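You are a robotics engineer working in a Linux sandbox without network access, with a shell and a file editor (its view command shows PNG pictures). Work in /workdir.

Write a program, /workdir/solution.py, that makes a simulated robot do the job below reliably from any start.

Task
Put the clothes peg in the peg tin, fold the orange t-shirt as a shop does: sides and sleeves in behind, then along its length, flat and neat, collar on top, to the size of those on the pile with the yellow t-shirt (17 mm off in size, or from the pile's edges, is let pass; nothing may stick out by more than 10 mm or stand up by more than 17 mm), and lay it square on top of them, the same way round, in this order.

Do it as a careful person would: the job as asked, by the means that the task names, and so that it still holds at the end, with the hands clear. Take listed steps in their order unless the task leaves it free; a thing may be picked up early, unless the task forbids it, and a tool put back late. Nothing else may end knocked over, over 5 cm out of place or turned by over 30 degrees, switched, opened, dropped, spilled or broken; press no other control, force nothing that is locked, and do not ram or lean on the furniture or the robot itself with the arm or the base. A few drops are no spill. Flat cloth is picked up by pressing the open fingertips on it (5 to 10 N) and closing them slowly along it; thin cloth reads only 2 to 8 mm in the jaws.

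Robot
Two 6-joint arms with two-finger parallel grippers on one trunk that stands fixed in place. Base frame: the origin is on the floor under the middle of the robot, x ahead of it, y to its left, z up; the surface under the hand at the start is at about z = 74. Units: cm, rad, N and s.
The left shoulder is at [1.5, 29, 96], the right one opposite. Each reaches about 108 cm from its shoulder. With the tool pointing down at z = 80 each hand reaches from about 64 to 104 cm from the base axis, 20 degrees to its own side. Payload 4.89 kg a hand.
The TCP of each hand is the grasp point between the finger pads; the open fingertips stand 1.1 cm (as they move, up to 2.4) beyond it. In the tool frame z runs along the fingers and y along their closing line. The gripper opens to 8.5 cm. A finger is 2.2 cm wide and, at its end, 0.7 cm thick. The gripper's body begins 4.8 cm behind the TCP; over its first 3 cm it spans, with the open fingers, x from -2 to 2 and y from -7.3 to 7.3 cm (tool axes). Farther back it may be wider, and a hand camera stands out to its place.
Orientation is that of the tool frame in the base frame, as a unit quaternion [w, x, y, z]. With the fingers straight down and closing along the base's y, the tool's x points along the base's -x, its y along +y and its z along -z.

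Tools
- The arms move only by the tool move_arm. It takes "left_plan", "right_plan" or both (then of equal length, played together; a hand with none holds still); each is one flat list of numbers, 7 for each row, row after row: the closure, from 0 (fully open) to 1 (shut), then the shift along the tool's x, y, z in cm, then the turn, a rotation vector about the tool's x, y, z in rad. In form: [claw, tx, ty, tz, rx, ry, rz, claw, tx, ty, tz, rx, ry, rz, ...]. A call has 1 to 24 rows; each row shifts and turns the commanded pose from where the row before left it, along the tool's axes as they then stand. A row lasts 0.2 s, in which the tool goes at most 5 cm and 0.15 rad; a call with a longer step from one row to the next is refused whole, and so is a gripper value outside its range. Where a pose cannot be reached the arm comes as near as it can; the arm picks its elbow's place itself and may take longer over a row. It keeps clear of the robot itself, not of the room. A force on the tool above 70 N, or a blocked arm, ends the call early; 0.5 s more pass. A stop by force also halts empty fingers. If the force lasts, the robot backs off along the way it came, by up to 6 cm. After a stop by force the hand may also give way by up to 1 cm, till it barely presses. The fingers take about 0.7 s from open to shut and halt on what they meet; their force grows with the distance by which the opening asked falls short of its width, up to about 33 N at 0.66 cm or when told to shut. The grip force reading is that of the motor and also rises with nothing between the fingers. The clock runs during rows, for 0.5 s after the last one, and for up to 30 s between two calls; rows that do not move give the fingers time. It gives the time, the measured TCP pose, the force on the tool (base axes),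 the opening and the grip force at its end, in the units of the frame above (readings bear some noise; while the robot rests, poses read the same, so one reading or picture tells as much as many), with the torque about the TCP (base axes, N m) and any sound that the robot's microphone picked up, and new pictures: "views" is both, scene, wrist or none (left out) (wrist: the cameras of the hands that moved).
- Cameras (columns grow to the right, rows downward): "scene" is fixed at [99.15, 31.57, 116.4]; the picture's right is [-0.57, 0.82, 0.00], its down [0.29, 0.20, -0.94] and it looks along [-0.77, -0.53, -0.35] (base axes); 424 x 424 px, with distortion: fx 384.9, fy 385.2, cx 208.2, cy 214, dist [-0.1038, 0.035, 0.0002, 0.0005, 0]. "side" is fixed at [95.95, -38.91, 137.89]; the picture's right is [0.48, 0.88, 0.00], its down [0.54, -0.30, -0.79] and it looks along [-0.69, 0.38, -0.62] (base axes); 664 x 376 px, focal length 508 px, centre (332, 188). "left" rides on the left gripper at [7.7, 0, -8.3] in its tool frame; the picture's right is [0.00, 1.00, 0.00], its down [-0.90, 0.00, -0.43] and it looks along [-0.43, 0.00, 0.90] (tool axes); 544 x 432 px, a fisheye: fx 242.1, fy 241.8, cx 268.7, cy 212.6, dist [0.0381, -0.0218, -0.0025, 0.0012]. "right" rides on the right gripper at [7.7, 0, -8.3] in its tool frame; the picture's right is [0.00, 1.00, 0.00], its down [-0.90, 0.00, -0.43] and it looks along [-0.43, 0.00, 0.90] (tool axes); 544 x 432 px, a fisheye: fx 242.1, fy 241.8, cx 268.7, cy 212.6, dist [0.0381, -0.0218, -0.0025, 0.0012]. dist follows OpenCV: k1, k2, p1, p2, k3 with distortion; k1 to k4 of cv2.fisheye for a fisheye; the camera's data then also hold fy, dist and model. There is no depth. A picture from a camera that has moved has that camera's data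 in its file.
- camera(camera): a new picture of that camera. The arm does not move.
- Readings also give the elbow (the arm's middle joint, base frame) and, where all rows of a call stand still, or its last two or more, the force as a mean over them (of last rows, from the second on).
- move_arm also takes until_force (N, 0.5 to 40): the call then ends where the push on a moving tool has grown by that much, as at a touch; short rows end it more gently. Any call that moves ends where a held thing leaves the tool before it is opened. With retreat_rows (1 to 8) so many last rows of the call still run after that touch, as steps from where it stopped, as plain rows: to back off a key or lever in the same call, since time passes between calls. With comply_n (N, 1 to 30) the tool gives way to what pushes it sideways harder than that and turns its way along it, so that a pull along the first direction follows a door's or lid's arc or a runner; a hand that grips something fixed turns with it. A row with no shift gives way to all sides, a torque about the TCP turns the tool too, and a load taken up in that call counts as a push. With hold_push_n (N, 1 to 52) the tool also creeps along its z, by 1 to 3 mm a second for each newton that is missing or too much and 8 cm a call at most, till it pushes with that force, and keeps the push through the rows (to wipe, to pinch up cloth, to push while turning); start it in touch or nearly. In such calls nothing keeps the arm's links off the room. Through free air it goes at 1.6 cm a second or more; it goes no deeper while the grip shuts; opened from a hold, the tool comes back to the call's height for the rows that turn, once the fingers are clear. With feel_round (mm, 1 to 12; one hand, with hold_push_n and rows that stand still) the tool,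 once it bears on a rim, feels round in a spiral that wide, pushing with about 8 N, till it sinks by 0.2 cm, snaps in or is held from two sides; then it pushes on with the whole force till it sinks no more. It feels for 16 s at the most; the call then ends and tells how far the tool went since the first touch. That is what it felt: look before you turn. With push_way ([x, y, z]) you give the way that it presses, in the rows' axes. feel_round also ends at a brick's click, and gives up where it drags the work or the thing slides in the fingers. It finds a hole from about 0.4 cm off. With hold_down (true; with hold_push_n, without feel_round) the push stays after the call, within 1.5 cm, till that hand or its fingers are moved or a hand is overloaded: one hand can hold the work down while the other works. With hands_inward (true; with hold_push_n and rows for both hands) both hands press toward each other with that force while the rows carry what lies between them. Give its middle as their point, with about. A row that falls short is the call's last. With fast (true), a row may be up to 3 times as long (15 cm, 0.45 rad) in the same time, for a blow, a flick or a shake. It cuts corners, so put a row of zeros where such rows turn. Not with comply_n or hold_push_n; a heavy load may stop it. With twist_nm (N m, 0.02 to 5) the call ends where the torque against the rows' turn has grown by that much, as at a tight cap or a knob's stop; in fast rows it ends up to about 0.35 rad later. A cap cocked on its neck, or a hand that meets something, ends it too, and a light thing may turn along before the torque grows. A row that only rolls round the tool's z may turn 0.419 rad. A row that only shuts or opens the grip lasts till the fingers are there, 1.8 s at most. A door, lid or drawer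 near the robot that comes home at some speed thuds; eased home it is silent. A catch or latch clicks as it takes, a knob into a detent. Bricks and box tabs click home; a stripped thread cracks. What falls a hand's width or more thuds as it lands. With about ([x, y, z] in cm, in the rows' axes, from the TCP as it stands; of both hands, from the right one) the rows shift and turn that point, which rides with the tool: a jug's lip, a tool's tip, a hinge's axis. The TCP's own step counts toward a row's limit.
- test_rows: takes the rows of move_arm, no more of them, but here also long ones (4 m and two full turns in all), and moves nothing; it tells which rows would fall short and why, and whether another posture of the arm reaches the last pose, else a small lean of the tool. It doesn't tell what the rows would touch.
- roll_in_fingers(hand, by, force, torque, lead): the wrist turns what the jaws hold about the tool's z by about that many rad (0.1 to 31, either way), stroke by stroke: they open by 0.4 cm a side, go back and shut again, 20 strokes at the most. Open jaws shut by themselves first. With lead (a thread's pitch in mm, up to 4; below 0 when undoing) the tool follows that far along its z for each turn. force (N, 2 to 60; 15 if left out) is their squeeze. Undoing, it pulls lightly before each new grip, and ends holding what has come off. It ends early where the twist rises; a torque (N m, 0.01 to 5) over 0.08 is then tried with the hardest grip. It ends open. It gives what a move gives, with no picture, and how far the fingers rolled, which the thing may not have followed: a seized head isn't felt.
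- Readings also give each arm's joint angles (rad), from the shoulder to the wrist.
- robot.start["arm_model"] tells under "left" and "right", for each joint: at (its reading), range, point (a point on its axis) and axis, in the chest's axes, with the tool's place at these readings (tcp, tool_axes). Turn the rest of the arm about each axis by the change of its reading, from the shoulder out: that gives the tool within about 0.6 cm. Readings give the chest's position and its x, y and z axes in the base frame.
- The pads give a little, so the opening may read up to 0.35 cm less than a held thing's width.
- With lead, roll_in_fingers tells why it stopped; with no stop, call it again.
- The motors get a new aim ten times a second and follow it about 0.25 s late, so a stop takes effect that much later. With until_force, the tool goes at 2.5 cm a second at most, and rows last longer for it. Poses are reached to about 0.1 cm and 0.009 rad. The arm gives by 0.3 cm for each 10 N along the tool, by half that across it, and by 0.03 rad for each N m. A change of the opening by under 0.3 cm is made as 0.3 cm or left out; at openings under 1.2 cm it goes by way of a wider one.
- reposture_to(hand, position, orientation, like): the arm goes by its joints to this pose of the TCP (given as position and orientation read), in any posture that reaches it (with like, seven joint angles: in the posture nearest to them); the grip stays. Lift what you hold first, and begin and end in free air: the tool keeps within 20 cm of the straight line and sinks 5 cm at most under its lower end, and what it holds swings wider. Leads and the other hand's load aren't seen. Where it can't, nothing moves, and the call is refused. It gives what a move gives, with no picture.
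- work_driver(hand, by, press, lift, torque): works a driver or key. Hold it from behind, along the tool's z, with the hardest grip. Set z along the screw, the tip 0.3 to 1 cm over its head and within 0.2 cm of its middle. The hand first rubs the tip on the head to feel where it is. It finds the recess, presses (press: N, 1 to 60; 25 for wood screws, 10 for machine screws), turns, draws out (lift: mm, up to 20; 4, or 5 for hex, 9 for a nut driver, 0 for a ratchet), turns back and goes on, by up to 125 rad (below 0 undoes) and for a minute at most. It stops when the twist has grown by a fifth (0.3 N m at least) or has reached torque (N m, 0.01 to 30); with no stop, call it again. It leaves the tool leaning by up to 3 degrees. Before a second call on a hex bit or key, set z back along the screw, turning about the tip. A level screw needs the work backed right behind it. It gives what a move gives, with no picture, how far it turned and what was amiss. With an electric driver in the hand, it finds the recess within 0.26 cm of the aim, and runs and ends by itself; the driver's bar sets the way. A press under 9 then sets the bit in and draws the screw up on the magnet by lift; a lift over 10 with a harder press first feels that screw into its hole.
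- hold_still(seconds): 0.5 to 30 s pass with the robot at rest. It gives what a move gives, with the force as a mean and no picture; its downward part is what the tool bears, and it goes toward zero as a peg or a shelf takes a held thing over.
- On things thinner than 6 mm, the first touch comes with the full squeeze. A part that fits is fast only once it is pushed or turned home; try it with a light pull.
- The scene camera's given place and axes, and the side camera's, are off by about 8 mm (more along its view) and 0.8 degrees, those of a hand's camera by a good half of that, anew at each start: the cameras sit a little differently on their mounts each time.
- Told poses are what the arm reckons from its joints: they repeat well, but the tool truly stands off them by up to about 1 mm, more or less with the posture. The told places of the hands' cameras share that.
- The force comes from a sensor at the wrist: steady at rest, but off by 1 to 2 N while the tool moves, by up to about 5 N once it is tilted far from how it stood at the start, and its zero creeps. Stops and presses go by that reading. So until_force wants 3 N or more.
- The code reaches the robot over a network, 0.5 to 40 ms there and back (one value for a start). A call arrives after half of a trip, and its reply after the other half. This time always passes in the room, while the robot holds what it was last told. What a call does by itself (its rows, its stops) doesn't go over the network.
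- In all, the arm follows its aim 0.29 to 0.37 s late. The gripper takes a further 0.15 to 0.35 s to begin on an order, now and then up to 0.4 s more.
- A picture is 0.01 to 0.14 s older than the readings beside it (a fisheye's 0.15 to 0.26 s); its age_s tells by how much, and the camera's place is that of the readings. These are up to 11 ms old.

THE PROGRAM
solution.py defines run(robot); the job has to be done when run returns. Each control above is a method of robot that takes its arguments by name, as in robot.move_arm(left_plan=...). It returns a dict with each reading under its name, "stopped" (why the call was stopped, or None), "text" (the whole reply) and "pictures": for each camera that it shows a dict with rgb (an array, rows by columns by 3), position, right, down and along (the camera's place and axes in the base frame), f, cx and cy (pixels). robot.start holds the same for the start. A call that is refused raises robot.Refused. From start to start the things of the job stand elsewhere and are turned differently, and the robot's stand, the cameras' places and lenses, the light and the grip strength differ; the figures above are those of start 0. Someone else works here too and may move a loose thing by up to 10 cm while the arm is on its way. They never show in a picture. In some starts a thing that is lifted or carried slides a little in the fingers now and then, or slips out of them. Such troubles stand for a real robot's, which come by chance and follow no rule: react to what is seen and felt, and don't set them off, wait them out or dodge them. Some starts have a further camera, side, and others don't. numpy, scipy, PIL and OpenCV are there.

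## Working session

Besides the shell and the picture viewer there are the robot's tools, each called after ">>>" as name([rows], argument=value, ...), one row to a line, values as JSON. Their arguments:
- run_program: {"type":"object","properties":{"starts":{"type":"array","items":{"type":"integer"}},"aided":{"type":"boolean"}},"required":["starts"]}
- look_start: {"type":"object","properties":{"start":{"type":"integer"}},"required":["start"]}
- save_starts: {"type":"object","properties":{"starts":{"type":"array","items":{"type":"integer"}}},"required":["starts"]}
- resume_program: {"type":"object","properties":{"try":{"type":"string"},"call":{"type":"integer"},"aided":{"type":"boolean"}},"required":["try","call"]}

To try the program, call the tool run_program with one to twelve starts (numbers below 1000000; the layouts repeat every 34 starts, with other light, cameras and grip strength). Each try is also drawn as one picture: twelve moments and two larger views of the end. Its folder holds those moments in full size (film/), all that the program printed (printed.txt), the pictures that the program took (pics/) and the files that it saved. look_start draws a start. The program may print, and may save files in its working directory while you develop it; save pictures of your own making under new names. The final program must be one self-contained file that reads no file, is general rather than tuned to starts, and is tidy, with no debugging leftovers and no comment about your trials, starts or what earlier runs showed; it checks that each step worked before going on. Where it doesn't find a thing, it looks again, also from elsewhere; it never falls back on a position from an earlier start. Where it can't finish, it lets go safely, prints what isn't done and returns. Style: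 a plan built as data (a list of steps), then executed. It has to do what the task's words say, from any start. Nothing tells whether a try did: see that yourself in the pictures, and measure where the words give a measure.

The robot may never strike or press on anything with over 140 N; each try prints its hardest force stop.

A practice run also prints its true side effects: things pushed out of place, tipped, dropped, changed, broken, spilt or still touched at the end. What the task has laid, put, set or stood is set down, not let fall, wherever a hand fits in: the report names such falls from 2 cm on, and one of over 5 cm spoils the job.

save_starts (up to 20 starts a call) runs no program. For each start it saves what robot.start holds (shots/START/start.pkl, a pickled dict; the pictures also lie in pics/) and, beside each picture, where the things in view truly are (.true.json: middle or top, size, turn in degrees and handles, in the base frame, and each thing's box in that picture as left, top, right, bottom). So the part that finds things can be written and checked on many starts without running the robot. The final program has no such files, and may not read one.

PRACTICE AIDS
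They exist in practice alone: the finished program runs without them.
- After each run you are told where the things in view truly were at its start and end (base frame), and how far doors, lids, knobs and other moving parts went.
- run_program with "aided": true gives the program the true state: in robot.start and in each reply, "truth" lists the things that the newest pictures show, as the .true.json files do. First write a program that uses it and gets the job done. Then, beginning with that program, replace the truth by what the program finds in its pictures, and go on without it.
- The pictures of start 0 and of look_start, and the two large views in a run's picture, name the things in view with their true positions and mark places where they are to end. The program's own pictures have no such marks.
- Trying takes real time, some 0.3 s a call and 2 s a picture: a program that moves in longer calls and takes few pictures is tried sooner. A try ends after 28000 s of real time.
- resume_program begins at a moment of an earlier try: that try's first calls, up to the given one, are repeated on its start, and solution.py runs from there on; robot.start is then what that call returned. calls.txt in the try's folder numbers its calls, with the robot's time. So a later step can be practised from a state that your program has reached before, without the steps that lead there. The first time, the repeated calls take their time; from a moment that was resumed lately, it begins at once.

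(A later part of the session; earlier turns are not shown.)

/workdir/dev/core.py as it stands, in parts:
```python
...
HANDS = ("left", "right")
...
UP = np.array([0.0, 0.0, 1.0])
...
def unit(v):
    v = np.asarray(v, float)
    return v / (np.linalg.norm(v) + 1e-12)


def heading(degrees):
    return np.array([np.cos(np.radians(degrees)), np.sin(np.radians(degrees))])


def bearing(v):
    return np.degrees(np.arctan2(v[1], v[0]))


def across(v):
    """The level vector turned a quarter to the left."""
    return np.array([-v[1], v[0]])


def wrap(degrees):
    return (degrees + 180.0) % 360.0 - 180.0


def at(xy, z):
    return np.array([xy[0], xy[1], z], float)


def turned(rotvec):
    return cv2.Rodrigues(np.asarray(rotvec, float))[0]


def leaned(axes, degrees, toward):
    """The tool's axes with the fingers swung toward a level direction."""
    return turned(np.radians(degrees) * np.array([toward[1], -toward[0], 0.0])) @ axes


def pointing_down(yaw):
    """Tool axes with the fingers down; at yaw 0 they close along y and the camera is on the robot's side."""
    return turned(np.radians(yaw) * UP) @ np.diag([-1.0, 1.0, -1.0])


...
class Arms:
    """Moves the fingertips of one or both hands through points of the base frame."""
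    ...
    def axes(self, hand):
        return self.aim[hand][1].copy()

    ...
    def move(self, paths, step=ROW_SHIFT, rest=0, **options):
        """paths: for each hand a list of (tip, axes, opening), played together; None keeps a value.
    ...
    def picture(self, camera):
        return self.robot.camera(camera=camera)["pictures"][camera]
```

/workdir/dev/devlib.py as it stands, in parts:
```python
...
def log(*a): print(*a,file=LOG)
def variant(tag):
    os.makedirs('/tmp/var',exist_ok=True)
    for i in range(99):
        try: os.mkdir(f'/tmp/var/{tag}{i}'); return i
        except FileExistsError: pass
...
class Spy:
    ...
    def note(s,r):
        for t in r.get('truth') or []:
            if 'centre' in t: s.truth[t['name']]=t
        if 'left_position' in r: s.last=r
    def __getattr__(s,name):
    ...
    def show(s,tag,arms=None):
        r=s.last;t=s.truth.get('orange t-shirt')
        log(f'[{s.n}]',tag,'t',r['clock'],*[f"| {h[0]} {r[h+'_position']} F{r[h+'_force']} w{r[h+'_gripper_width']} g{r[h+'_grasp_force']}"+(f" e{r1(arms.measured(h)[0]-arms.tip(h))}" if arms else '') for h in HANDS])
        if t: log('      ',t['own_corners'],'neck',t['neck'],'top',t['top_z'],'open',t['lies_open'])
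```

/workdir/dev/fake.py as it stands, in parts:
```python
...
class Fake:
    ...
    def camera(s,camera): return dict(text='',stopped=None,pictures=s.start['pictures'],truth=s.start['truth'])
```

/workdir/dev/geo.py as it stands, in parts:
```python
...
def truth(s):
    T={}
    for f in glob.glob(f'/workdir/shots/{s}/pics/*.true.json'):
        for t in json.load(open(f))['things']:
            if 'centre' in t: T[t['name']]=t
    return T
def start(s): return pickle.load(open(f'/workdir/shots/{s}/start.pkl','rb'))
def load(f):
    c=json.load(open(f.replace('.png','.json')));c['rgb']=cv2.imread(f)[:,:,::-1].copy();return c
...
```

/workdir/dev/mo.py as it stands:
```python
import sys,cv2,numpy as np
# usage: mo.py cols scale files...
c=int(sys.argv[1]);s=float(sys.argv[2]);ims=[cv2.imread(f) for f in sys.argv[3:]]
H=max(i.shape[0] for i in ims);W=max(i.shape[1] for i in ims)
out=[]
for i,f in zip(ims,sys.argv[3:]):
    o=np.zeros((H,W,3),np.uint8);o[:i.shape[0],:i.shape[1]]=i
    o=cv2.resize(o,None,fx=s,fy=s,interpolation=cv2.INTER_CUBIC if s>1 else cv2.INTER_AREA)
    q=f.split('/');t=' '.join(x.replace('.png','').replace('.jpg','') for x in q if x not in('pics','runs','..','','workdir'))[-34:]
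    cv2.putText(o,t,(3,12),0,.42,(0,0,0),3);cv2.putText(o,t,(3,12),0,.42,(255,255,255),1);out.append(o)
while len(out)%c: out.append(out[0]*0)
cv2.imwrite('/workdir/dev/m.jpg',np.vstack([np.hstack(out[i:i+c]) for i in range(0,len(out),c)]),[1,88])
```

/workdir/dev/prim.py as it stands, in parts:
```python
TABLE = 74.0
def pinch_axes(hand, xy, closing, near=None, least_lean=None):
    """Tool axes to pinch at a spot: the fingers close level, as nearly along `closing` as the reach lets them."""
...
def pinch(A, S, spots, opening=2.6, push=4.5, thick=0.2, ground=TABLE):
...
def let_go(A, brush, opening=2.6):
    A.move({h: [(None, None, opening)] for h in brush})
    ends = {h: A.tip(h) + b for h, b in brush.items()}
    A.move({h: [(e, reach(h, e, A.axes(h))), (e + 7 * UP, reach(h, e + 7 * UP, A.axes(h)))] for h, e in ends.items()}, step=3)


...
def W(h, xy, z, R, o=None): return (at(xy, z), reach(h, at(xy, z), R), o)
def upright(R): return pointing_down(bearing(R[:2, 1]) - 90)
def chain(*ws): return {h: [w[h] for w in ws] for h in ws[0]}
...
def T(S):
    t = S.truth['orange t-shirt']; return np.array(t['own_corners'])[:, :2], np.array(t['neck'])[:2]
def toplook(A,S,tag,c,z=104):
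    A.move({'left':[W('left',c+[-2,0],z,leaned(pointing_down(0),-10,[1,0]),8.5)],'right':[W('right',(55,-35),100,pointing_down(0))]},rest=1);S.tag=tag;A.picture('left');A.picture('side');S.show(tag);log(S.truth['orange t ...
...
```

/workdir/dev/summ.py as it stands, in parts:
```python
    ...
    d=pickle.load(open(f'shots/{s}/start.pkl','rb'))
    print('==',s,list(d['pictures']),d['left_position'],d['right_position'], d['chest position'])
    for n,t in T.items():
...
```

```bash
cd /workdir; cat > dev/e9.py <<'E'
def transfer1(A,S,V,f,u,v):
    t=S.truth['folded yellow t-shirt'];g=heading(t['yaw']+90);c=np.array(t['centre'][:2]);b=V['b3'];h='left'
    A.move({'right':[(at((55,-55),100),pointing_down(-30))]})
    p=f+u*b;R=pinch_axes(h,p,u);pinch(A,S,{h:(p,-u,R)},b+1.5,thick=.4,push=V.get('push',4.5))
    def P(m,d,z,lean=0): return {h:W(h,m,z,leaned(turned(UP*np.radians(wrap(bearing(d)-bearing(-u))))@upright(R),lean,d))}
    A.move(chain(P(f+u*5,-u,81),P(f+u*14,-u,92),P(f+u*17,-u,96)),step=3);S.show('up',A)
    A.move(chain(P(f+u*15,-u,101)),step=4.5);S.show('free',A)
    A.move(chain(P(c+g*12,g,101.5)),step=4);S.tag='carry';A.picture('scene');S.show('over',A)
    A.move(chain(P(c+g*9,g,97),P(c-g*(8-b),g,82),P(c-g*(10.6-b),g,79.3)),step=3,rest=1)
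    S.show('laid',A)
    let_go(A,{h:at(-g*3.5,.3)},2.6);toplook(A,S,'end',c)
VAR=[dict(b3=3.5),dict(b3=5.5),dict(b3=2.)]
def run(robot):
    k=variant('e9');V=VAR[k];log('variant',k,V,time.time());print('variant',k)
    S=Spy(robot);A=Arms(S);S.truth.update(pickle.load(open('/workdir/runs/014_start612/p05_stack_r.pkl','rb'))['truth'])
    u=unit([-1,-.01]);transfer1(A,S,V,np.array([62.7,-32.8]),u,across(u))
E
cat dev/core.py dev/devlib.py dev/prim.py dev/e9.py > solution.py; sed -n 84,90p runs/014_start612/calls.txt | cut -c1-150
```

```text
84 162.6 s move_arm
85 166.7 s move_arm
86 166.8 s camera
87 171.6 s move_arm
88 174.1 s move_arm
89 175.1 s move_arm
90 177.6 s move_arm
```

>>> resume_program(try="014_start612", call=86, aided=true)

```text
start 612: the program ran to its end; ended at 197 s after 18 calls; force stops 0; side effects: none; picture: runs/015_start612/film.png
truly, at the start (base frame, cm): clothes peg middle [47.6, -8.5, 74.8], turned 168.0 degrees; peg tin top [45.9, 9.2, 74.4], turned -91.0 degrees; orange t-shirt middle [53.7, -20.2, 77.2], its own corners (two of the hem, then the upper outer ends) [[46.0, -22.1, 74.1], [53.0, -20.0, 74.1], [60.3, -29.1, 74.1], [47.0, -13.6, 74.1]], the middle of its top edge [62.4, -21.0, 74.5], 20% lying open; peg tin middle [45.9, 9.2, 76.0], turned -91.0 degrees; miniature television middle [73.5, -61.0, 76.7], turned -86.0 degrees; folded yellow t-shirt middle [76.4, 3.6, 77.1], turned -66.0 degrees; mug middle [70.0, 38.0, 80.7], turned -70.0 degrees; folded blue t-shirt middle [77.2, 4.3, 75.0], turned -69.0 degrees; miniature window shade middle [81.3, -59.0, 75.4], turned -88.0 degrees; miniature fireplace middle [89.2, -59.0, 81.5], turned -84.0 degrees; miniature canvas middle [73.5, -70.5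, 75.3], turned -90.0 degrees
truly, at the end (base frame, cm): clothes peg middle [45.9, 9.2, 75.2], turned 180.0 degrees; peg tin top [45.9, 9.2, 74.4], turned -91.0 degrees; orange t-shirt middle [80.2, 5.7, 80.0], its own corners (two of the hem, then the upper outer ends) [[79.7, 14.4, 78.3], [81.3, 4.1, 78.3], [89.9, 1.0, 75.4], [85.7, 15.5, 75.3]], the middle of its top edge [83.8, 8.6, 78.3], 26% lying open; folded yellow t-shirt middle [76.9, 4.2, 77.1], turned -62.0 degrees; folded blue t-shirt middle [77.2, 4.3, 75.0], turned -68.0 degrees; miniature television middle [73.5, -61.0, 76.7], turned -86.0 degrees; peg tin middle [45.9, 9.2, 76.0], turned -91.0 degrees; kettle switch middle [84.3, 37.3, 79.8], turned to 0.0 degrees (shut 0.0, open 14.0); kettle lid middle [94.1, 42.5, 97.5], turned to -0.0 degrees (shut 0.0, open 82.0); mug middle [70.0, 38.0, 80.7], turned -70.0 degrees; miniature window shade middle [81.3, -59.0, 75.4], turned -88.0 degrees
truly, parts that move: kettle lid turns from 0 (shut) to 82 (open) degrees: -0 at the start, -0 to -0 on the way, -0 at the end; kettle switch turns from 0 (shut) to 14 (open) degrees: 0 at the start, 0 to 0 on the way, 0 at the end
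variant 0
```

>>> resume_program(try="014_start612", call=86, aided=true)

```text
start 612: the program ran to its end; ended at 200 s after 19 calls; force stops 0; side effects: none; picture: runs/016_start612/film.png
truly, at the start (base frame, cm): clothes peg middle [47.6, -8.5, 74.8], turned 168.0 degrees; peg tin top [45.9, 9.2, 74.4], turned -91.0 degrees; orange t-shirt middle [53.7, -20.2, 77.2], its own corners (two of the hem, then the upper outer ends) [[46.0, -22.1, 74.1], [53.0, -20.0, 74.1], [60.3, -29.1, 74.1], [47.0, -13.6, 74.1]], the middle of its top edge [62.4, -21.0, 74.5], 20% lying open; peg tin middle [45.9, 9.2, 76.0], turned -91.0 degrees; miniature television middle [73.5, -61.0, 76.7], turned -86.0 degrees; folded yellow t-shirt middle [76.4, 3.6, 77.1], turned -66.0 degrees; mug middle [70.0, 38.0, 80.7], turned -70.0 degrees; folded blue t-shirt middle [77.2, 4.3, 75.0], turned -69.0 degrees; miniature window shade middle [81.3, -59.0, 75.4], turned -88.0 degrees; miniature fireplace middle [89.2, -59.0, 81.5], turned -84.0 degrees; miniature canvas middle [73.5, -70.5, 75.3], turned -90.0 degrees
truly, at the end (base frame, cm): clothes peg middle [45.9, 9.2, 75.2], turned 180.0 degrees; peg tin top [45.9, 9.2, 74.4], turned -91.0 degrees; orange t-shirt middle [76.4, 4.3, 80.2], its own corners (two of the hem, then the upper outer ends) [[80.1, 8.0, 79.4], [80.4, 4.8, 78.3], [79.4, 1.1, 80.4], [74.2, 5.2, 79.0]], the middle of its top edge [79.4, 8.1, 78.7], 24% lying open; folded yellow t-shirt middle [76.9, 4.2, 77.1], turned -62.0 degrees; folded blue t-shirt middle [77.2, 4.3, 75.0], turned -68.0 degrees; miniature television middle [73.5, -61.0, 76.7], turned -86.0 degrees; peg tin middle [45.9, 9.2, 76.0], turned -91.0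 degrees; kettle switch middle [84.3, 37.3, 79.8], turned to 0.0 degrees (shut 0.0, open 14.0); kettle lid middle [94.1, 42.5, 97.5], turned to -0.0 degrees (shut 0.0, open 82.0); mug middle [70.0, 38.0, 80.7], turned -70.0 degrees; miniature window shade middle [81.3, -59.0, 75.4], turned -88.0 degrees
truly, parts that move: kettle lid turns from 0 (shut) to 82 (open) degrees: -0 at the start, -0 to -0 on the way, -0 at the end; kettle switch turns from 0 (shut) to 14 (open) degrees: 0 at the start, 0 to 0 on the way, 0 at the end
variant 1
```

```bash
cd /workdir; python3 dev/mo.py 4 1 runs/015_start612/pics/*scene* runs/015_start612/pics/*left* runs/015_start612/pics/*side*  runs/016_start612/pics/*scene* runs/016_start612/pics/*left* runs/016_start612/pics/*side* 2>&1 | tail -1; ls runs/015_start612/pics runs/015_start612/film; cat runs/01[56]*/log.txt | cut -c1-200
```

```text
AttributeError: 'NoneType' object has no attribute 'shape'
runs/015_start612/film:
00_0s.png
01_19s.png
02_32s.png
03_50s.png
04_63s.png
05_81s.png
06_94s.png
07_116s.png
08_131s.png
09_156s.png
10_176s.png
11_197s.png

runs/015_start612/pics:
111_right.json
111_right.png
125_scene.json
125_scene.png
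130_left.json
130_left.png
131_side.json
131_side.png
variant 0 {'b3': 3.5} 1798405467.0091794
   press {'l': (0.2, 74.4)}
   press {'l': (0.7, 74.15)}
   press {'l': (1.7, 73.9)}
   press {'l': (2.4, 73.8)}
   press {'l': (2.8, 73.72)}
[8] pinched t 181.3 | l [59.48, -32.92, 76.78] F[1.5, 1.4, 4.4] w0.4 g27.0 e[0.13, -0.04, 0.42] | r [55.02, -55.01, 102.36] F[0.5, -0.5, -0.6] w8.47 g0.0 e[0.02, -0.0, -0.04]
       [[43.7, -32.4, 74.3], [43.4, -35.3, 75.1], [54.3, -37.0, 74.7], [54.5, -31.4, 75.5]] neck [41.4, -33.1, 74.2] top 78.4 open 0.27
[9] up t 183.9 | l [45.74, -32.97, 98.66] F[-0.1, 0.5, -1.1] w0.4 g26.8 e[0.04, -0.0, 0.26] | r [55.03, -55.03, 102.35] F[0.9, -0.1, 0.2] w8.47 g0.1 e[0.03, -0.02, -0.05]
       [[40.0, -23.4, 76.3], [36.3, -33.5, 76.6], [45.5, -41.2, 74.9], [53.8, -27.2, 74.7]] neck [40.1, -31.9, 76.4] top 98.4 open 0.18
[10] free t 185.0 | l [47.71, -32.87, 103.6] F[0.5, 0.1, -0.7] w0.4 g26.3 e[0.06, -0.04, 0.2] | r [55.03, -55.03, 102.34] F[0.2, -0.3, 0.3] w8.47 g0.0 e[0.03, -0.02, -0.06]
       [[45.2, -24.1, 80.1], [41.4, -35.6, 80.4], [49.9, -41.4, 79.2], [54.4, -27.6, 79.2]] neck [44.1, -32.4, 80.8] top 103.3 open 0.16
[12] over t 188.6 | l [87.09, 10.01, 104.04] F[-0.5, -0.1, -0.6] w0.4 g26.7 e[-0.05, 0.03, 0.17] | r [55.02, -55.02, 102.36] F[-0.4, -0.7, -0.5] w8.47 g0.0 e[0.03, -0.01, -0.04]
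       [[81.4, 14.3, 80.0], [83.5, 4.9, 80.8], [93.9, 5.0, 79.7], [89.1, 19.1, 79.4]] neck [85.0, 8.0, 81.2] top 103.6 open 0.16
[13] laid t 191.7 | l [70.66, 0.81, 81.86] F[1.0, 1.2, 0.6] w0.4 g26.8 e[0.04, -0.07, 0.16] | r [55.03, -55.02, 102.35] F[0.2, 0.2, -0.1] w8.47 g0.0 e[0.03, -0.01, -0.05]
       [[80.0, 14.3, 78.4], [81.3, 4.1, 78.3], [90.9, 1.6, 75.6], [86.4, 15.7, 75.3]] neck [83.9, 8.7, 78.3] top 83.6 open 0.26
[18] end t 197.0 | l [75.16, 4.33, 106.55] F[0.3, 0.3, 0.3] w8.51 g0.0 | r [55.06, -34.98, 102.4] F[-0.2, -0.8, 0.6] w8.47 g0.0
       [[79.7, 14.4, 78.3], [81.3, 4.1, 78.3], [89.9, 1.0, 75.4], [85.7, 15.5, 75.3]] neck [83.8, 8.6, 78.3] top 83.5 open 0.26
{'name': 'orange t-shirt', 'centre': [80.2, 5.7, 80.0], 'corners': [[68.3, 0.9, 80.2], [80.3, -4.0, 80.5], [92.1, 6.8, 80.7], [77.7, 17.8, 79.0]], 'top_z': 83.5, 'own_corners': [[79.7, 14.4, 78.3], [8
variant 1 {'b3': 5.5} 1798405614.9112673
   press {'l': (-0.3, 74.4)}
   press {'l': (-0.2, 74.15)}
   press {'l': (0.2, 73.9)}
   press {'l': (1.0, 73.65)}
   press {'l': (1.8, 73.52)}
   press {'l': (3.0, 73.42)}
[9] pinched t 182.9 | l [57.52, -33.01, 76.84] F[3.4, -0.2, 9.2] w0.65 g13.9 e[0.19, -0.12, 0.59] | r [55.16, -54.93, 102.4] F[0.1, -0.4, -0.6] w8.47 g0.1 e[0.16, 0.08, 0.0]
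       [[43.6, -32.4, 74.3], [43.2, -35.3, 75.1], [54.1, -36.9, 74.8], [54.6, -31.3, 75.2]] neck [41.3, -33.1, 74.2] top 78.6 open 0.26
[10] up t 185.7 | l [45.75, -33.03, 98.52] F[0.3, 0.2, -0.7] w0.51 g26.8 e[0.04, -0.08, 0.12] | r [55.16, -54.94, 102.39] F[0.4, 0.0, -0.1] w8.47 g0.1 e[0.16, 0.07, -0.01]
       [[41.9, -31.1, 81.4], [42.4, -33.8, 81.1], [45.9, -35.9, 88.2], [44.3, -31.0, 92.1]] neck [39.6, -31.4, 78.9] top 99.2 open 0.1
[11] free t 186.8 | l [47.71, -32.79, 103.54] F[-0.1, 0.0, -1.4] w0.51 g26.5 e[0.07, 0.04, 0.14] | r [55.18, -54.95, 102.38] F[0.5, -0.3, -0.2] w8.47 g0.0 e[0.18, 0.06, -0.02]
       [[43.3, -31.6, 86.6], [43.9, -34.1, 86.3], [47.7, -36.0, 93.2], [46.2, -31.1, 97.0]] neck [40.9, -31.9, 84.1] top 104.1 open 0.11
[13] over t 190.4 | l [87.07, 10.03, 103.93] F[0.6, -0.4, -1.2] w0.51 g27.1 e[-0.07, 0.05, 0.06] | r [55.17, -54.94, 102.4] F[0.1, -0.7, -0.7] w8.47 g0.1 e[0.17, 0.07, 0.0]
       [[83.7, 8.9, 86.5], [85.4, 7.1, 86.4], [89.3, 7.5, 93.2], [85.5, 10.7, 97.0]] neck [82.4, 7.2, 84.1] top 104.5 open 0.11
[14] laid t 193.4 | l [72.42, 1.72, 81.83] F[1.2, 0.6, 2.5] w0.51 g26.9 e[0.04, -0.1, 0.13] | r [55.16, -54.93, 102.39] F[-0.1, -0.3, -0.7] w8.47 g0.0 e[0.16, 0.08, -0.01]
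       [[80.0, 8.0, 79.5], [80.4, 4.8, 78.3], [79.2, 1.2, 80.0], [74.2, 5.2, 78.8]] neck [79.4, 8.1, 78.7] top 85.7 open 0.2
[19] end t 200.0 | l [75.18, 4.28, 106.41] F[-0.2, 0.5, 0.4] w8.51 g0.0 | r [55.14, -34.99, 102.42] F[0.0, 0.2, -0.3] w8.47 g0.1
       [[80.1, 8.0, 79.4], [80.4, 4.8, 78.3], [79.4, 1.1, 80.4], [74.2, 5.2, 79.0]] neck [79.4, 8.1, 78.7] top 84.6 open 0.24
{'name': 'orange t-shirt', 'centre': [76.4, 4.3, 80.2], 'corners': [[65.4, 8.3, 82.2], [75.0, -6.3, 79.8], [89.6, 3.5, 78.3], [84.3, 13.4, 79.9]], 'top_z': 84.6, 'own_corners': [[80.1, 8.0, 79.4], [80
```

View /workdir/runs/016_start612/film.png

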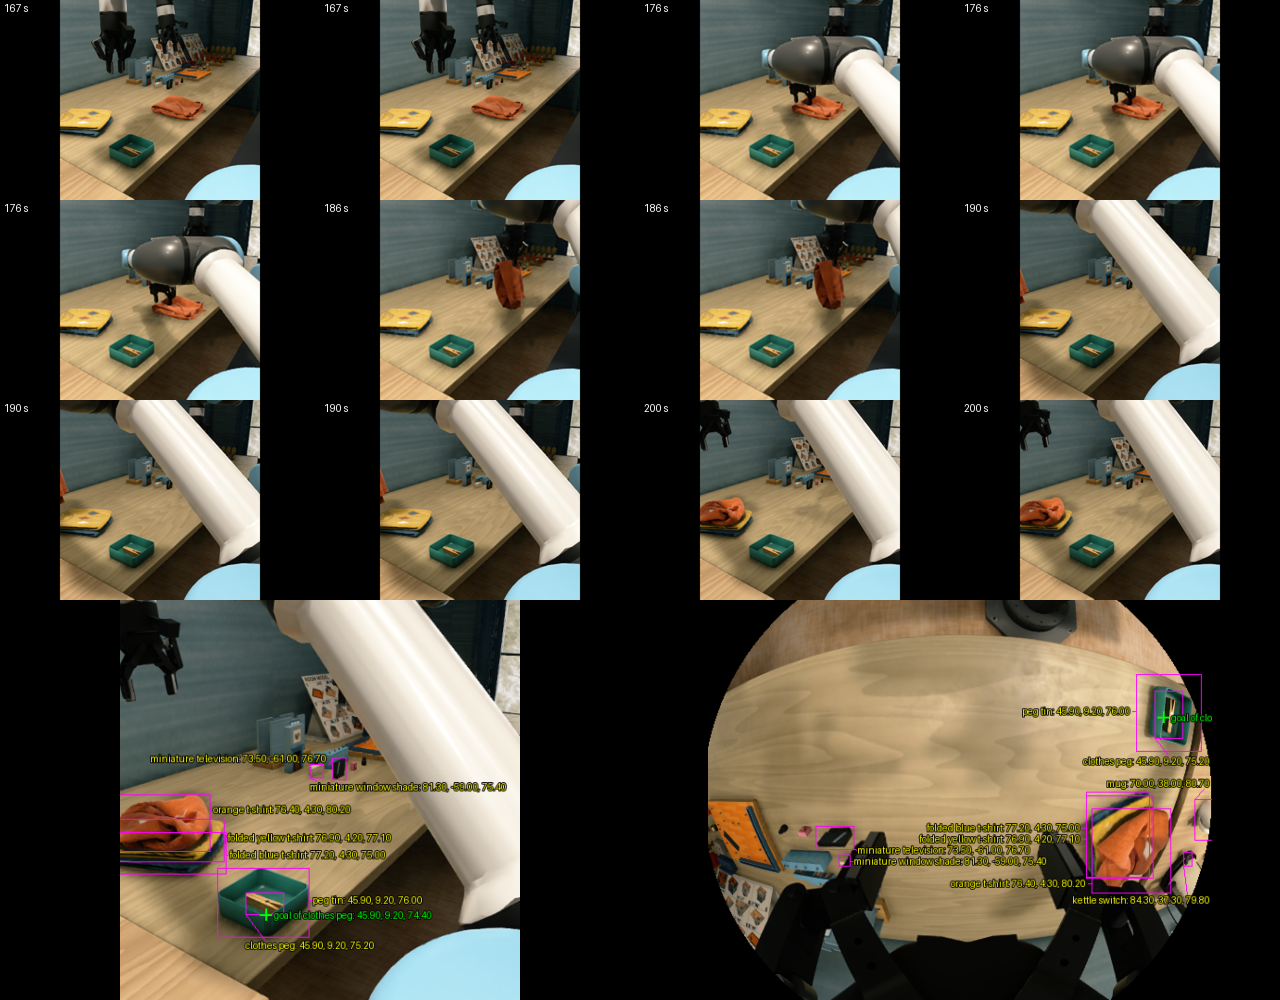

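```bash
cd /workdir; grep -n "def calib" -A12 dev/e4.py | cut -c1-240; ls runs/007_start238; python3 - <<'E'
import sys;sys.path.insert(0,'dev')
from geo import *
out=[]
for f in sorted(glob.glob('runs/007_start238/p*cal*'))[:10]:
    p=pickle.load(open(f,'rb'));print(f,{k:np.round(v,3).tolist() for k,v in p.items() if k in('position','along','right','age_s')});out.append(cv2.resize(p['rgb'][:,:,::-1],None,fx=.6,fy=.6))
print(p.keys())
cv2.imwrite('dev/m.jpg',np.vstack([np.hstack(out[:5]),np.hstack(out[5:])]))
E
```

```text
43:def calib(A,S):
44-    S.tag='cal'
45-    for (yl,xl,zl,tl),(yr,xr,zr,tr) in [((0,(62,14),108,-10),(0,(60,-28),108,-10)),((-80,(70,2),95,-20),(-80,(58,-42),100,-20)),((-150,(62,6),100,-10),(-150,(58,-36),104,-5)),((-40,(76,6),90,-20),(-40,(62,-30),92,-20)),((40,(72,14),96,-1
46-        A.move({'left':[W('left',xl,zl,leaned(pointing_down(yl),tl,heading(yl)))],'right':[W('right',xr,zr,leaned(pointing_down(yr),tr,heading(yr)))]},rest=2)
47-        A.picture('left');A.picture('right');S.show('cal',A)
48-def peg(A,S):
49-    t=S.truth['clothes peg'];p=np.array(t['centre'][:2]);y=(t['yaw']+90)%180-90;R=pointing_down(y);q=np.array(S.truth['peg tin']['centre'][:2])
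50-    A.move({'left':[(at(p,90),R,4.),(at(p,79),),(at(p,74.3),)],'right':[(at((58,-40),100),pointing_down(-30),4.3),(None,),(None,)]})
51-    A.move({'left':[(None,None,0.)]});S.show('peg',A)
52-    A.move({'left':[(at(p,82),),(at(q,82),pointing_down(0)),(at(q,76),),(at(q,74.85),)]},rest=1)
53-    A.move({'left':[(None,None,3.5)]});A.move({'left':[(at(q,84),),(at(q,100),pointing_down(-45))]})
54-def pair(A,mid,dirn,half,z,Rs,tilt=0,toward=(1,0)):
55-    return {h:W(h,np.asarray(mid)+SIDE[h]*half*np.asarray(dirn),z,leaned(Rs[h],tilt,toward)) for h in HANDS}
calls.txt
film
film.png
log.txt
p01_cal_l.pkl
p02_cal_r.pkl
p03_cal_l.pkl
p04_cal_r.pkl
p05_cal_l.pkl
p06_cal_r.pkl
p07_cal_l.pkl
p08_cal_r.pkl
p09_cal_l.pkl
p10_cal_r.pkl
p11_line_l.pkl
p12_cufflay_r.pkl
p13_hemheld_l.pkl
p14_hemlay_r.pkl
p15_sleeve_r.pkl
p16_flap_r.pkl
p17_flap_r.pkl
p18_stack_r.pkl
p19_carry_s.pkl
p20_carry_s.pkl
p21_carry_s.pkl
p22_end_l.pkl
p23_end_s.pkl
pics
printed.txt
solution.py
runs/007_start238/p01_cal_l.pkl {'position': [56.27, 14.08, 119.89], 'right': [-0.001, 1.0, -0.002], 'along': [0.265, -0.001, -0.964], 'age_s': 0.184}
runs/007_start238/p02_cal_r.pkl {'position': [54.33, -28.01, 119.83], 'right': [-0.001, 1.0, 0.002], 'along': [0.266, 0.002, -0.964], 'age_s': 0.191}
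runs/007_start238/p03_cal_l.pkl {'position': [69.33, 5.5, 107.68], 'right': [0.985, 0.173, -0.002], 'along': [0.015, -0.094, -0.995], 'age_s': 0.164}
runs/007_start238/p04_cal_r.pkl {'position': [57.39, -38.49, 112.62], 'right': [0.985, 0.172, -0.001], 'along': [0.016, -0.095, -0.995], 'age_s': 0.182}
runs/007_start238/p05_cal_l.pkl {'position': [66.87, 8.92, 111.88], 'right': [0.501, -0.866, 0.0], 'along': [-0.229, -0.133, -0.964], 'age_s': 0.155}
runs/007_start238/p06_cal_r.pkl {'position': [63.87, -32.67, 115.33], 'right': [0.498, -0.867, -0.001], 'along': [-0.302, -0.172, -0.938], 'age_s': 0.196}
runs/007_start238/p07_cal_l.pkl {'position': [73.22, 8.31, 102.7], 'right': [0.643, 0.766, 0.0], 'along': [0.075, -0.062, -0.995], 'age_s': 0.17}
runs/007_start238/p08_cal_r.pkl {'position': [59.34, -27.77, 104.63], 'right': [0.641, 0.767, 0.001], 'along': [0.075, -0.062, -0.995], 'age_s': 0.211}
runs/007_start238/p09_cal_l.pkl {'position': [67.58, 10.26, 107.85], 'right': [-0.643, 0.766, 0.004], 'along': [0.203, 0.176, -0.963], 'age_s': 0.174}
runs/007_start238/p10_cal_r.pkl {'position': [56.5, -28.43, 114.34], 'right': [-0.94, 0.34, -0.002], 'along': [0.063, 0.17, -0.984], 'age_s': 0.182}
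dict_keys(['position', 'right', 'down', 'along', 'f', 'cx', 'cy', 'fy', 'dist', 'model', 'age_s', 'rgb', 'truth', 'reading'])
```

View /workdir/dev/m.jpg

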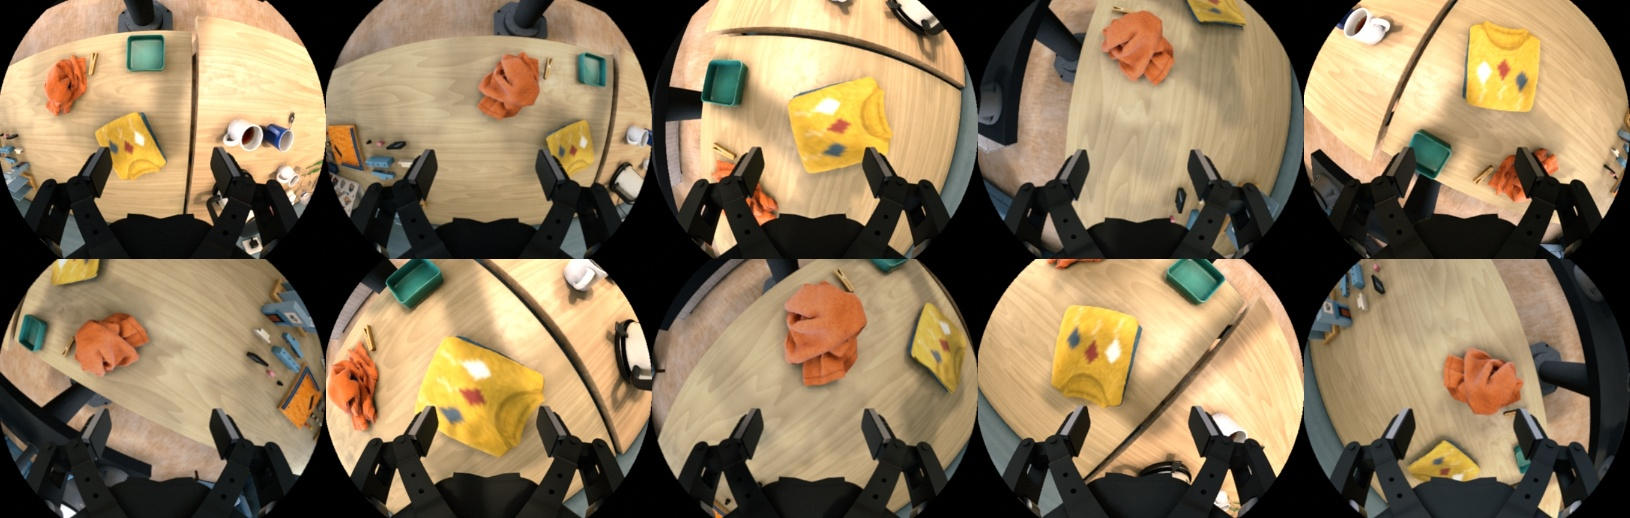

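```bash
mkdir -p /workdir/src; cd /workdir; cat > src/camera.py <<'E'

# ---------------------------------------------------------------- pictures

class View:
    """A picture of a hand camera, with the error of its mount (shift, turn; camera axes) taken out."""

    def __init__(self, picture, mount=np.zeros(6)):
        self.picture = picture
        told = np.array([picture["right"], picture["down"], picture["along"]], float).T
        self.position = np.array(picture["position"]) + told @ mount[:3]
        self.axes = told @ turned(mount[3:])

    def bent(self, angle):
        k = self.picture["dist"]
        return angle * np.polyval([k[3], k[2], k[1], k[0], 1.0], angle ** 2)

    def pixels(self, points):
        x, y, z = np.moveaxis((points - self.position) @ self.axes, -1, 0)
        radius = np.hypot(x, y) + 1e-9
        scale = self.bent(np.minimum(np.arctan2(radius, z), 1.5)) / radius
        p = self.picture
        return p["cx"] + p["f"] * x * scale, p["cy"] + p["fy"] * y * scale

    def clear(self, column, row):
        """Whether pixels show the room, not the lens's rim or the open gripper."""
        off, down = np.abs(column - self.picture["cx"]), row - self.picture["cy"]
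        gripper = (down > 108) | ((down > 22) & (off > 62) & (off < 150 + 0.9 * (down - 22)))
        return (np.hypot(off, down) < 255) & (row > 2) & ~gripper

    def plan(self, grid, z):
        """The picture as seen from straight above on the level z, and where it is valid."""
        column, row = self.pixels(grid.points(z))
        image = cv2.remap(self.picture["rgb"], column.astype(np.float32), row.astype(np.float32), cv2.INTER_LINEAR)
        return image, self.clear(column, row)

    def onto(self, points, z):
        """Where the rays through points meet the level z."""
        rays = points - self.position
        return self.position[:2] + rays[..., :2] * (z - self.position[2]) / rays[..., 2:]


class Grid:
    """A square patch of the table as an image: rows run along x, columns along y."""

    def __init__(self, centre, radius, per_cm):
        self.origin = np.asarray(centre, float)[:2] - radius
        self.per_cm = per_cm
        self.size = int(2 * radius * per_cm) + 1

    def xy(self, cells):
        return self.origin + np.asarray(cells, float) / self.per_cm

    def cells(self, xy):
        return (np.asarray(xy, float) - self.origin) * self.per_cm

    def points(self, z):
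        xy = self.xy(np.moveaxis(np.indices((self.size, self.size)), 0, -1))
        return np.dstack([xy, np.full(xy.shape[:2], z)])

    def sample(self, image, xy, outside=0.0):
        cells = np.moveaxis(self.cells(xy), -1, 0)
        return ndimage.map_coordinates(image, cells, output=float, order=1, cval=outside)

    def disc(self, cm):
        side = 2 * int(round(cm * self.per_cm)) + 1
        return cv2.getStructuringElement(cv2.MORPH_ELLIPSE, (side, side))

    def opened(self, mask, cm):
        return cv2.morphologyEx(mask.astype(np.uint8), cv2.MORPH_OPEN, self.disc(cm)) > 0

    def closed(self, mask, cm):
        return cv2.morphologyEx(mask.astype(np.uint8), cv2.MORPH_CLOSE, self.disc(cm)) > 0

    def grown(self, mask, cm):
        return cv2.dilate(mask.astype(np.uint8), self.disc(cm)) > 0

    def depth(self, mask):
        """Distance (cm) to the mask's outline: above zero inside it."""
        return (ndimage.distance_transform_edt(mask) - ndimage.distance_transform_edt(~mask) + 0.5 - mask) / self.per_cm

    def blobs(self, mask, least):
        """The connected parts of at least so many square cm, largest first."""
        labels, _ = ndimage.label(mask)
        sizes = np.bincount(labels.ravel())[1:]
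        return [labels == i + 1 for i in np.argsort(-sizes) if sizes[i] >= least * self.per_cm ** 2]

    def area(self, mask):
        return mask.sum() / self.per_cm ** 2

    def inside(self, mask):
        return self.xy(np.argwhere(mask))

    def outline(self, mask):
        contours, _ = cv2.findContours(mask.astype(np.uint8), cv2.RETR_EXTERNAL, cv2.CHAIN_APPROX_NONE)
        return self.xy(max(contours, key=len)[:, 0, ::-1])


def grain_matches(grid, first, second):
    """Spots of the table's grain in two plans: where each shows them, and how sharply, by direction."""
    (a, a_valid), (b, b_valid) = first, second
    half, search = int(3.5 * grid.per_cm), int(2.2 * grid.per_cm)
    edge = half + search
    usable = ndimage.minimum_filter(a_valid & b_valid, 2 * half + 1)
    for r in range(edge, grid.size - edge, half):
        for c in range(edge, grid.size - edge, half):
            if not usable[r, c]:
                continue
            score = cv2.matchTemplate(b[r - edge:r + edge + 1, c - edge:c + edge + 1],
                                      a[r - half:r + half + 1, c - half:c + half + 1], cv2.TM_CCOEFF_NORMED)
            i, j = np.unravel_index(score.argmax(), score.shape)
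            if score[i, j] < 0.55 or min(i, j) == 0 or max(i, j) == 2 * search:
                continue
            s = score[i - 1:i + 2, j - 1:j + 2].astype(float)
            twist = (s[0, 2] + s[2, 0] - s[0, 0] - s[2, 2]) / 4
            bend = np.array([[2 * s[1, 1] - s[0, 1] - s[2, 1], twist], [twist, 2 * s[1, 1] - s[1, 0] - s[1, 2]]])
            if np.linalg.eigvalsh(bend)[0] > 0.002:
                fine = np.linalg.solve(bend, [s[2, 1] - s[0, 1], s[1, 2] - s[1, 0]]) / 2
                yield grid.xy((r, c)), grid.xy(np.add((r + i - search, c + j - search), fine)), np.linalg.cholesky(bend).T


def calibrated_mounts(pictures, centre):
    """The mount errors of both hand cameras that make their pictures of the table agree, and how many spots do."""
    grid = Grid(centre, 38, 4)
    views, plans = [View(picture) for _, picture in pictures], []
    for view in views:
        image, valid = view.plan(grid, TABLE)
        grey = np.log(image.astype(np.float32).mean(2) + 8)
        detail = cv2.GaussianBlur(grey, (0, 0), 0.8) - cv2.GaussianBlur(grey, (0, 0), 4)
        steep = np.linalg.norm(grid.points(0)[..., :2] - view.position[:2], axis=2) < 1.1 * (view.position[2] - TABLE)
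        plans.append((np.clip(detail, -0.05, 0.05), valid & steep))
    pairs = []
    for i, j in itertools.combinations(range(len(views)), 2):
        found = [np.array(part) for part in zip(*grain_matches(grid, plans[i], plans[j]))]
        if found:
            rays = [(np.insert(xy, 2, TABLE, 1) - views[k].position) @ views[k].axes for k, xy in zip((i, j), found)]
            pairs.append(((i, j), rays, found[2]))

    def misfit(values):
        mounts = dict(zip(HANDS, values.reshape(2, 6)))
        trial = [View(picture, mounts[hand]) for hand, picture in pictures]
        parts = [0.02 * values / np.tile([0.5, 0.5, 0.5, 0.01, 0.01, 0.01], 2)]
        for indices, rays, weight in pairs:
            a, b = (trial[k].onto(trial[k].position + ray @ trial[k].axes.T, TABLE) for k, ray in zip(indices, rays))
            parts.append(np.einsum("nij,nj->ni", weight, a - b).ravel())
        return np.concatenate(parts)

    values = np.zeros(12)
    for scale in (0.2, 0.06, 0.02):
        values = optimize.least_squares(misfit, values, loss="cauchy", f_scale=scale, x_scale="jac").x
    agreeing = np.abs(misfit(values)[12:]).reshape(-1, 2).max(1, initial=0) < 0.03
    return dict(zip(HANDS, values.reshape(2, 6))), int(agreeing.sum())
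E
cat > dev/t_cal.py <<'E'
import sys,time,itertools;sys.path.insert(0,'dev')
from geo import *
exec(open('dev/core.py').read());TABLE=74.;exec(open('src/camera.py').read())
np.set_printoptions(precision=2,suppress=True,linewidth=200)
out=[]
for s in (238,102,374,306):
    P=[('left' if f.endswith('l.pkl') else 'right',pickle.load(open(f,'rb'))) for f in sorted(glob.glob(f'runs/007_start{s}/p*cal*'))]
    for sub in (range(10),range(6),(0,1,2,3,8,9),(4,5,6,7,8,9)):
        t=time.time();m,n=calibrated_mounts([P[i] for i in sub],(62,-15));print(s,n,round(time.time()-t,1),*[np.r_[m[h][:3],np.degrees(m[h][3:])] for h in HANDS])
        if sub==range(10): M=m
    p=pickle.load(open(f'runs/007_start{s}/p12_cufflay_r.pkl','rb'));g=Grid((56,-32),28,8);col=[]
    for mm in (np.zeros(6),M['right']):
        im=View(p,mm).plan(g,74.4)[0].copy()
        for c in p['truth']['orange t-shirt']['own_corners']+[p['truth']['orange t-shirt']['neck']]:
            v=View(p,mm);cv2.circle(im,tuple(int(x) for x in g.cells(v.onto(np.array(c),74.4))[::-1].round()),2,(0,0,255),-1)
        col.append(im[::-1,::-1,::-1])
    out.append(np.vstack(col))
cv2.imwrite('dev/m.jpg',np.hstack(out))
E
python3 dev/t_cal.py
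```

```text
238 582 7.6 [ 0.25  0.91  0.04  0.51 -0.35 -0.17] [ 0.19  0.34 -0.07 -0.26 -0.08  0.07]
238 267 3.3 [ 0.26  1.11  0.13  0.79 -0.41 -0.23] [ 0.25  0.38 -0.01 -0.2  -0.11 -0.04]
238 219 2.7 [ 0.31  1.21  0.34  0.69 -0.41  0.16] [ 0.15  0.36  0.17 -0.17 -0.08  0.24]
238 162 1.8 [ 0.18  1.13  0.03  0.81 -0.28 -0.02] [ 0.19  0.29  0.03 -0.28 -0.09  0.02]
102 531 6.3 [ 0.34  0.12  0.53 -0.01 -0.3  -0.1 ] [-0.37 -0.13  0.55 -0.75 -0.02  0.19]
102 244 3.1 [ 0.23  0.68  0.69  0.72 -0.22 -0.15] [-0.42  0.01  0.64 -0.57  0.01  0.14]
102 210 2.5 [ 0.32  0.62  0.64  0.41 -0.2   0.09] [-0.41  0.02  0.56 -0.62 -0.    0.31]
102 169 1.7 [ 0.36  0.33  0.54  0.34 -0.33 -0.17] [-0.32 -0.07  0.62 -0.64 -0.12  0.25]
374 628 6.3 [-0.36 -0.05  0.3   0.28  0.77 -0.05] [ 0.07 -0.12  1.01  0.14 -0.01 -0.63]
374 252 2.7 [-0.31  0.84  0.54  1.53  0.73 -0.26] [ 0.06 -0.09  1.03  0.19  0.   -0.69]
374 244 2.6 [-0.2   0.31  0.54  0.58  0.6   0.02] [ 0.05 -0.03  1.01  0.21 -0.02 -0.47]
374 190 1.8 [-0.54  0.28  0.22  0.75  0.98  0.19] [ 0.1  -0.08  1.12  0.25 -0.06 -0.69]
306 568 7.2 [ 0.    0.4   0.56  0.    0.51 -0.58] [ 0.25 -0.27  0.29  0.06  0.3  -0.3 ]
306 260 3.0 [ 0.03  0.67  0.61  0.38  0.38 -0.64] [ 0.2  -0.16  0.39  0.21  0.35 -0.36]
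306 223 2.6 [ 0.16  0.68  0.85  0.2   0.31 -0.53] [ 0.23 -0.1   0.31  0.2   0.3  -0.16]
306 177 1.7 [-0.09  0.57  0.58  0.25  0.64 -0.45] [ 0.29 -0.22  0.37  0.18  0.25 -0.35]
```

View /workdir/dev/m.jpg

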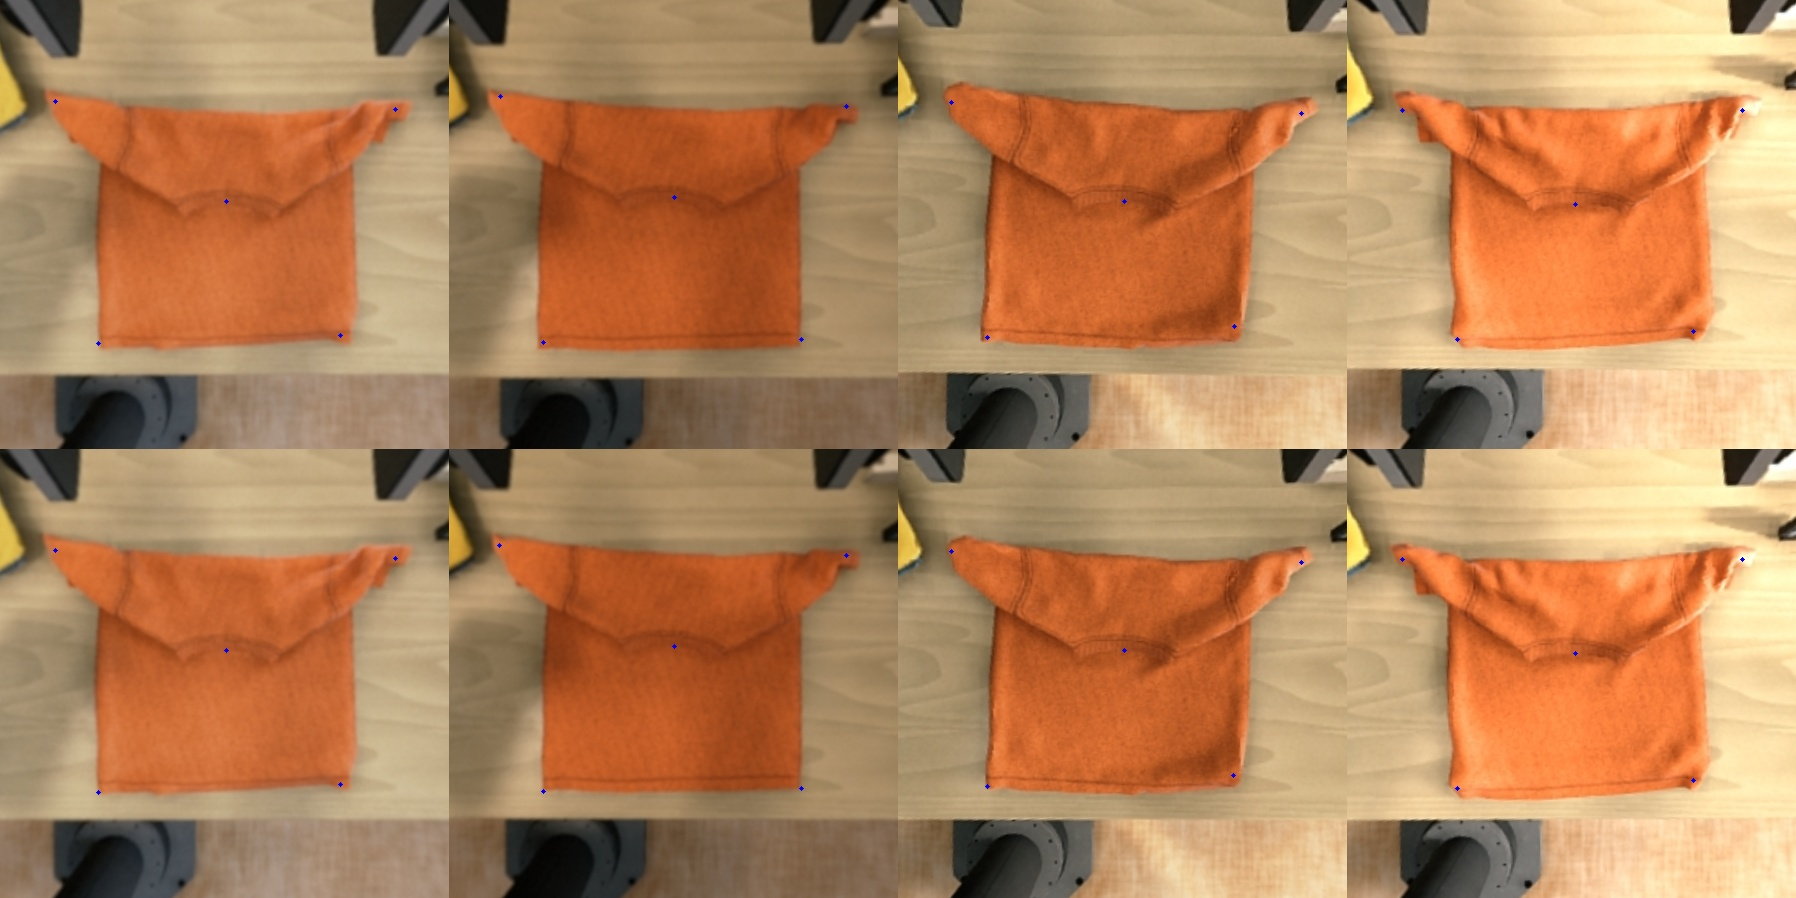

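```bash
cd /workdir; python3 - <<'E'
import sys,time,itertools;sys.path.insert(0,'dev')
from geo import *
exec(open('dev/core.py').read());TABLE=74.;exec(open('src/camera.py').read())
out=[]
for s in range(34):
    st=start(s);T=truth(s);c=np.array(T['orange t-shirt']['centre'][:2])
    for h in HANDS:
        g=Grid(c+[4,8],34,2.6);im,ok=View(st['pictures'][h]).plan(g,74.5);im=im.copy();im[~ok]//=3
        im=im[::-1,::-1,::-1].copy();cv2.putText(im,f'{s}{h[0]}',(2,12),0,.45,(255,255,255));out.append(im)
while len(out)%10: out.append(out[0]*0)
cv2.imwrite('dev/m.jpg',np.vstack([np.hstack(out[i:i+10]) for i in range(0,len(out),10)]))
for s in (0,1,15,20,31): print({k:start(s)[k] for k in('left_position','right_position')})
E
```

```text
{'left_position': [54.97, 10.94, 108.9], 'right_position': [53.59, -37.19, 103.4]}
{'left_position': [59.92, 32.48, 102.75], 'right_position': [53.69, -16.11, 106.43]}
{'left_position': [65.77, 46.34, 101.49], 'right_position': [59.54, -11.02, 102.91]}
{'left_position': [55.53, 7.5, 102.59], 'right_position': [58.42, -32.64, 103.43]}
{'left_position': [54.51, 29.4, 102.54], 'right_position': [60.47, -29.38, 107.92]}
```

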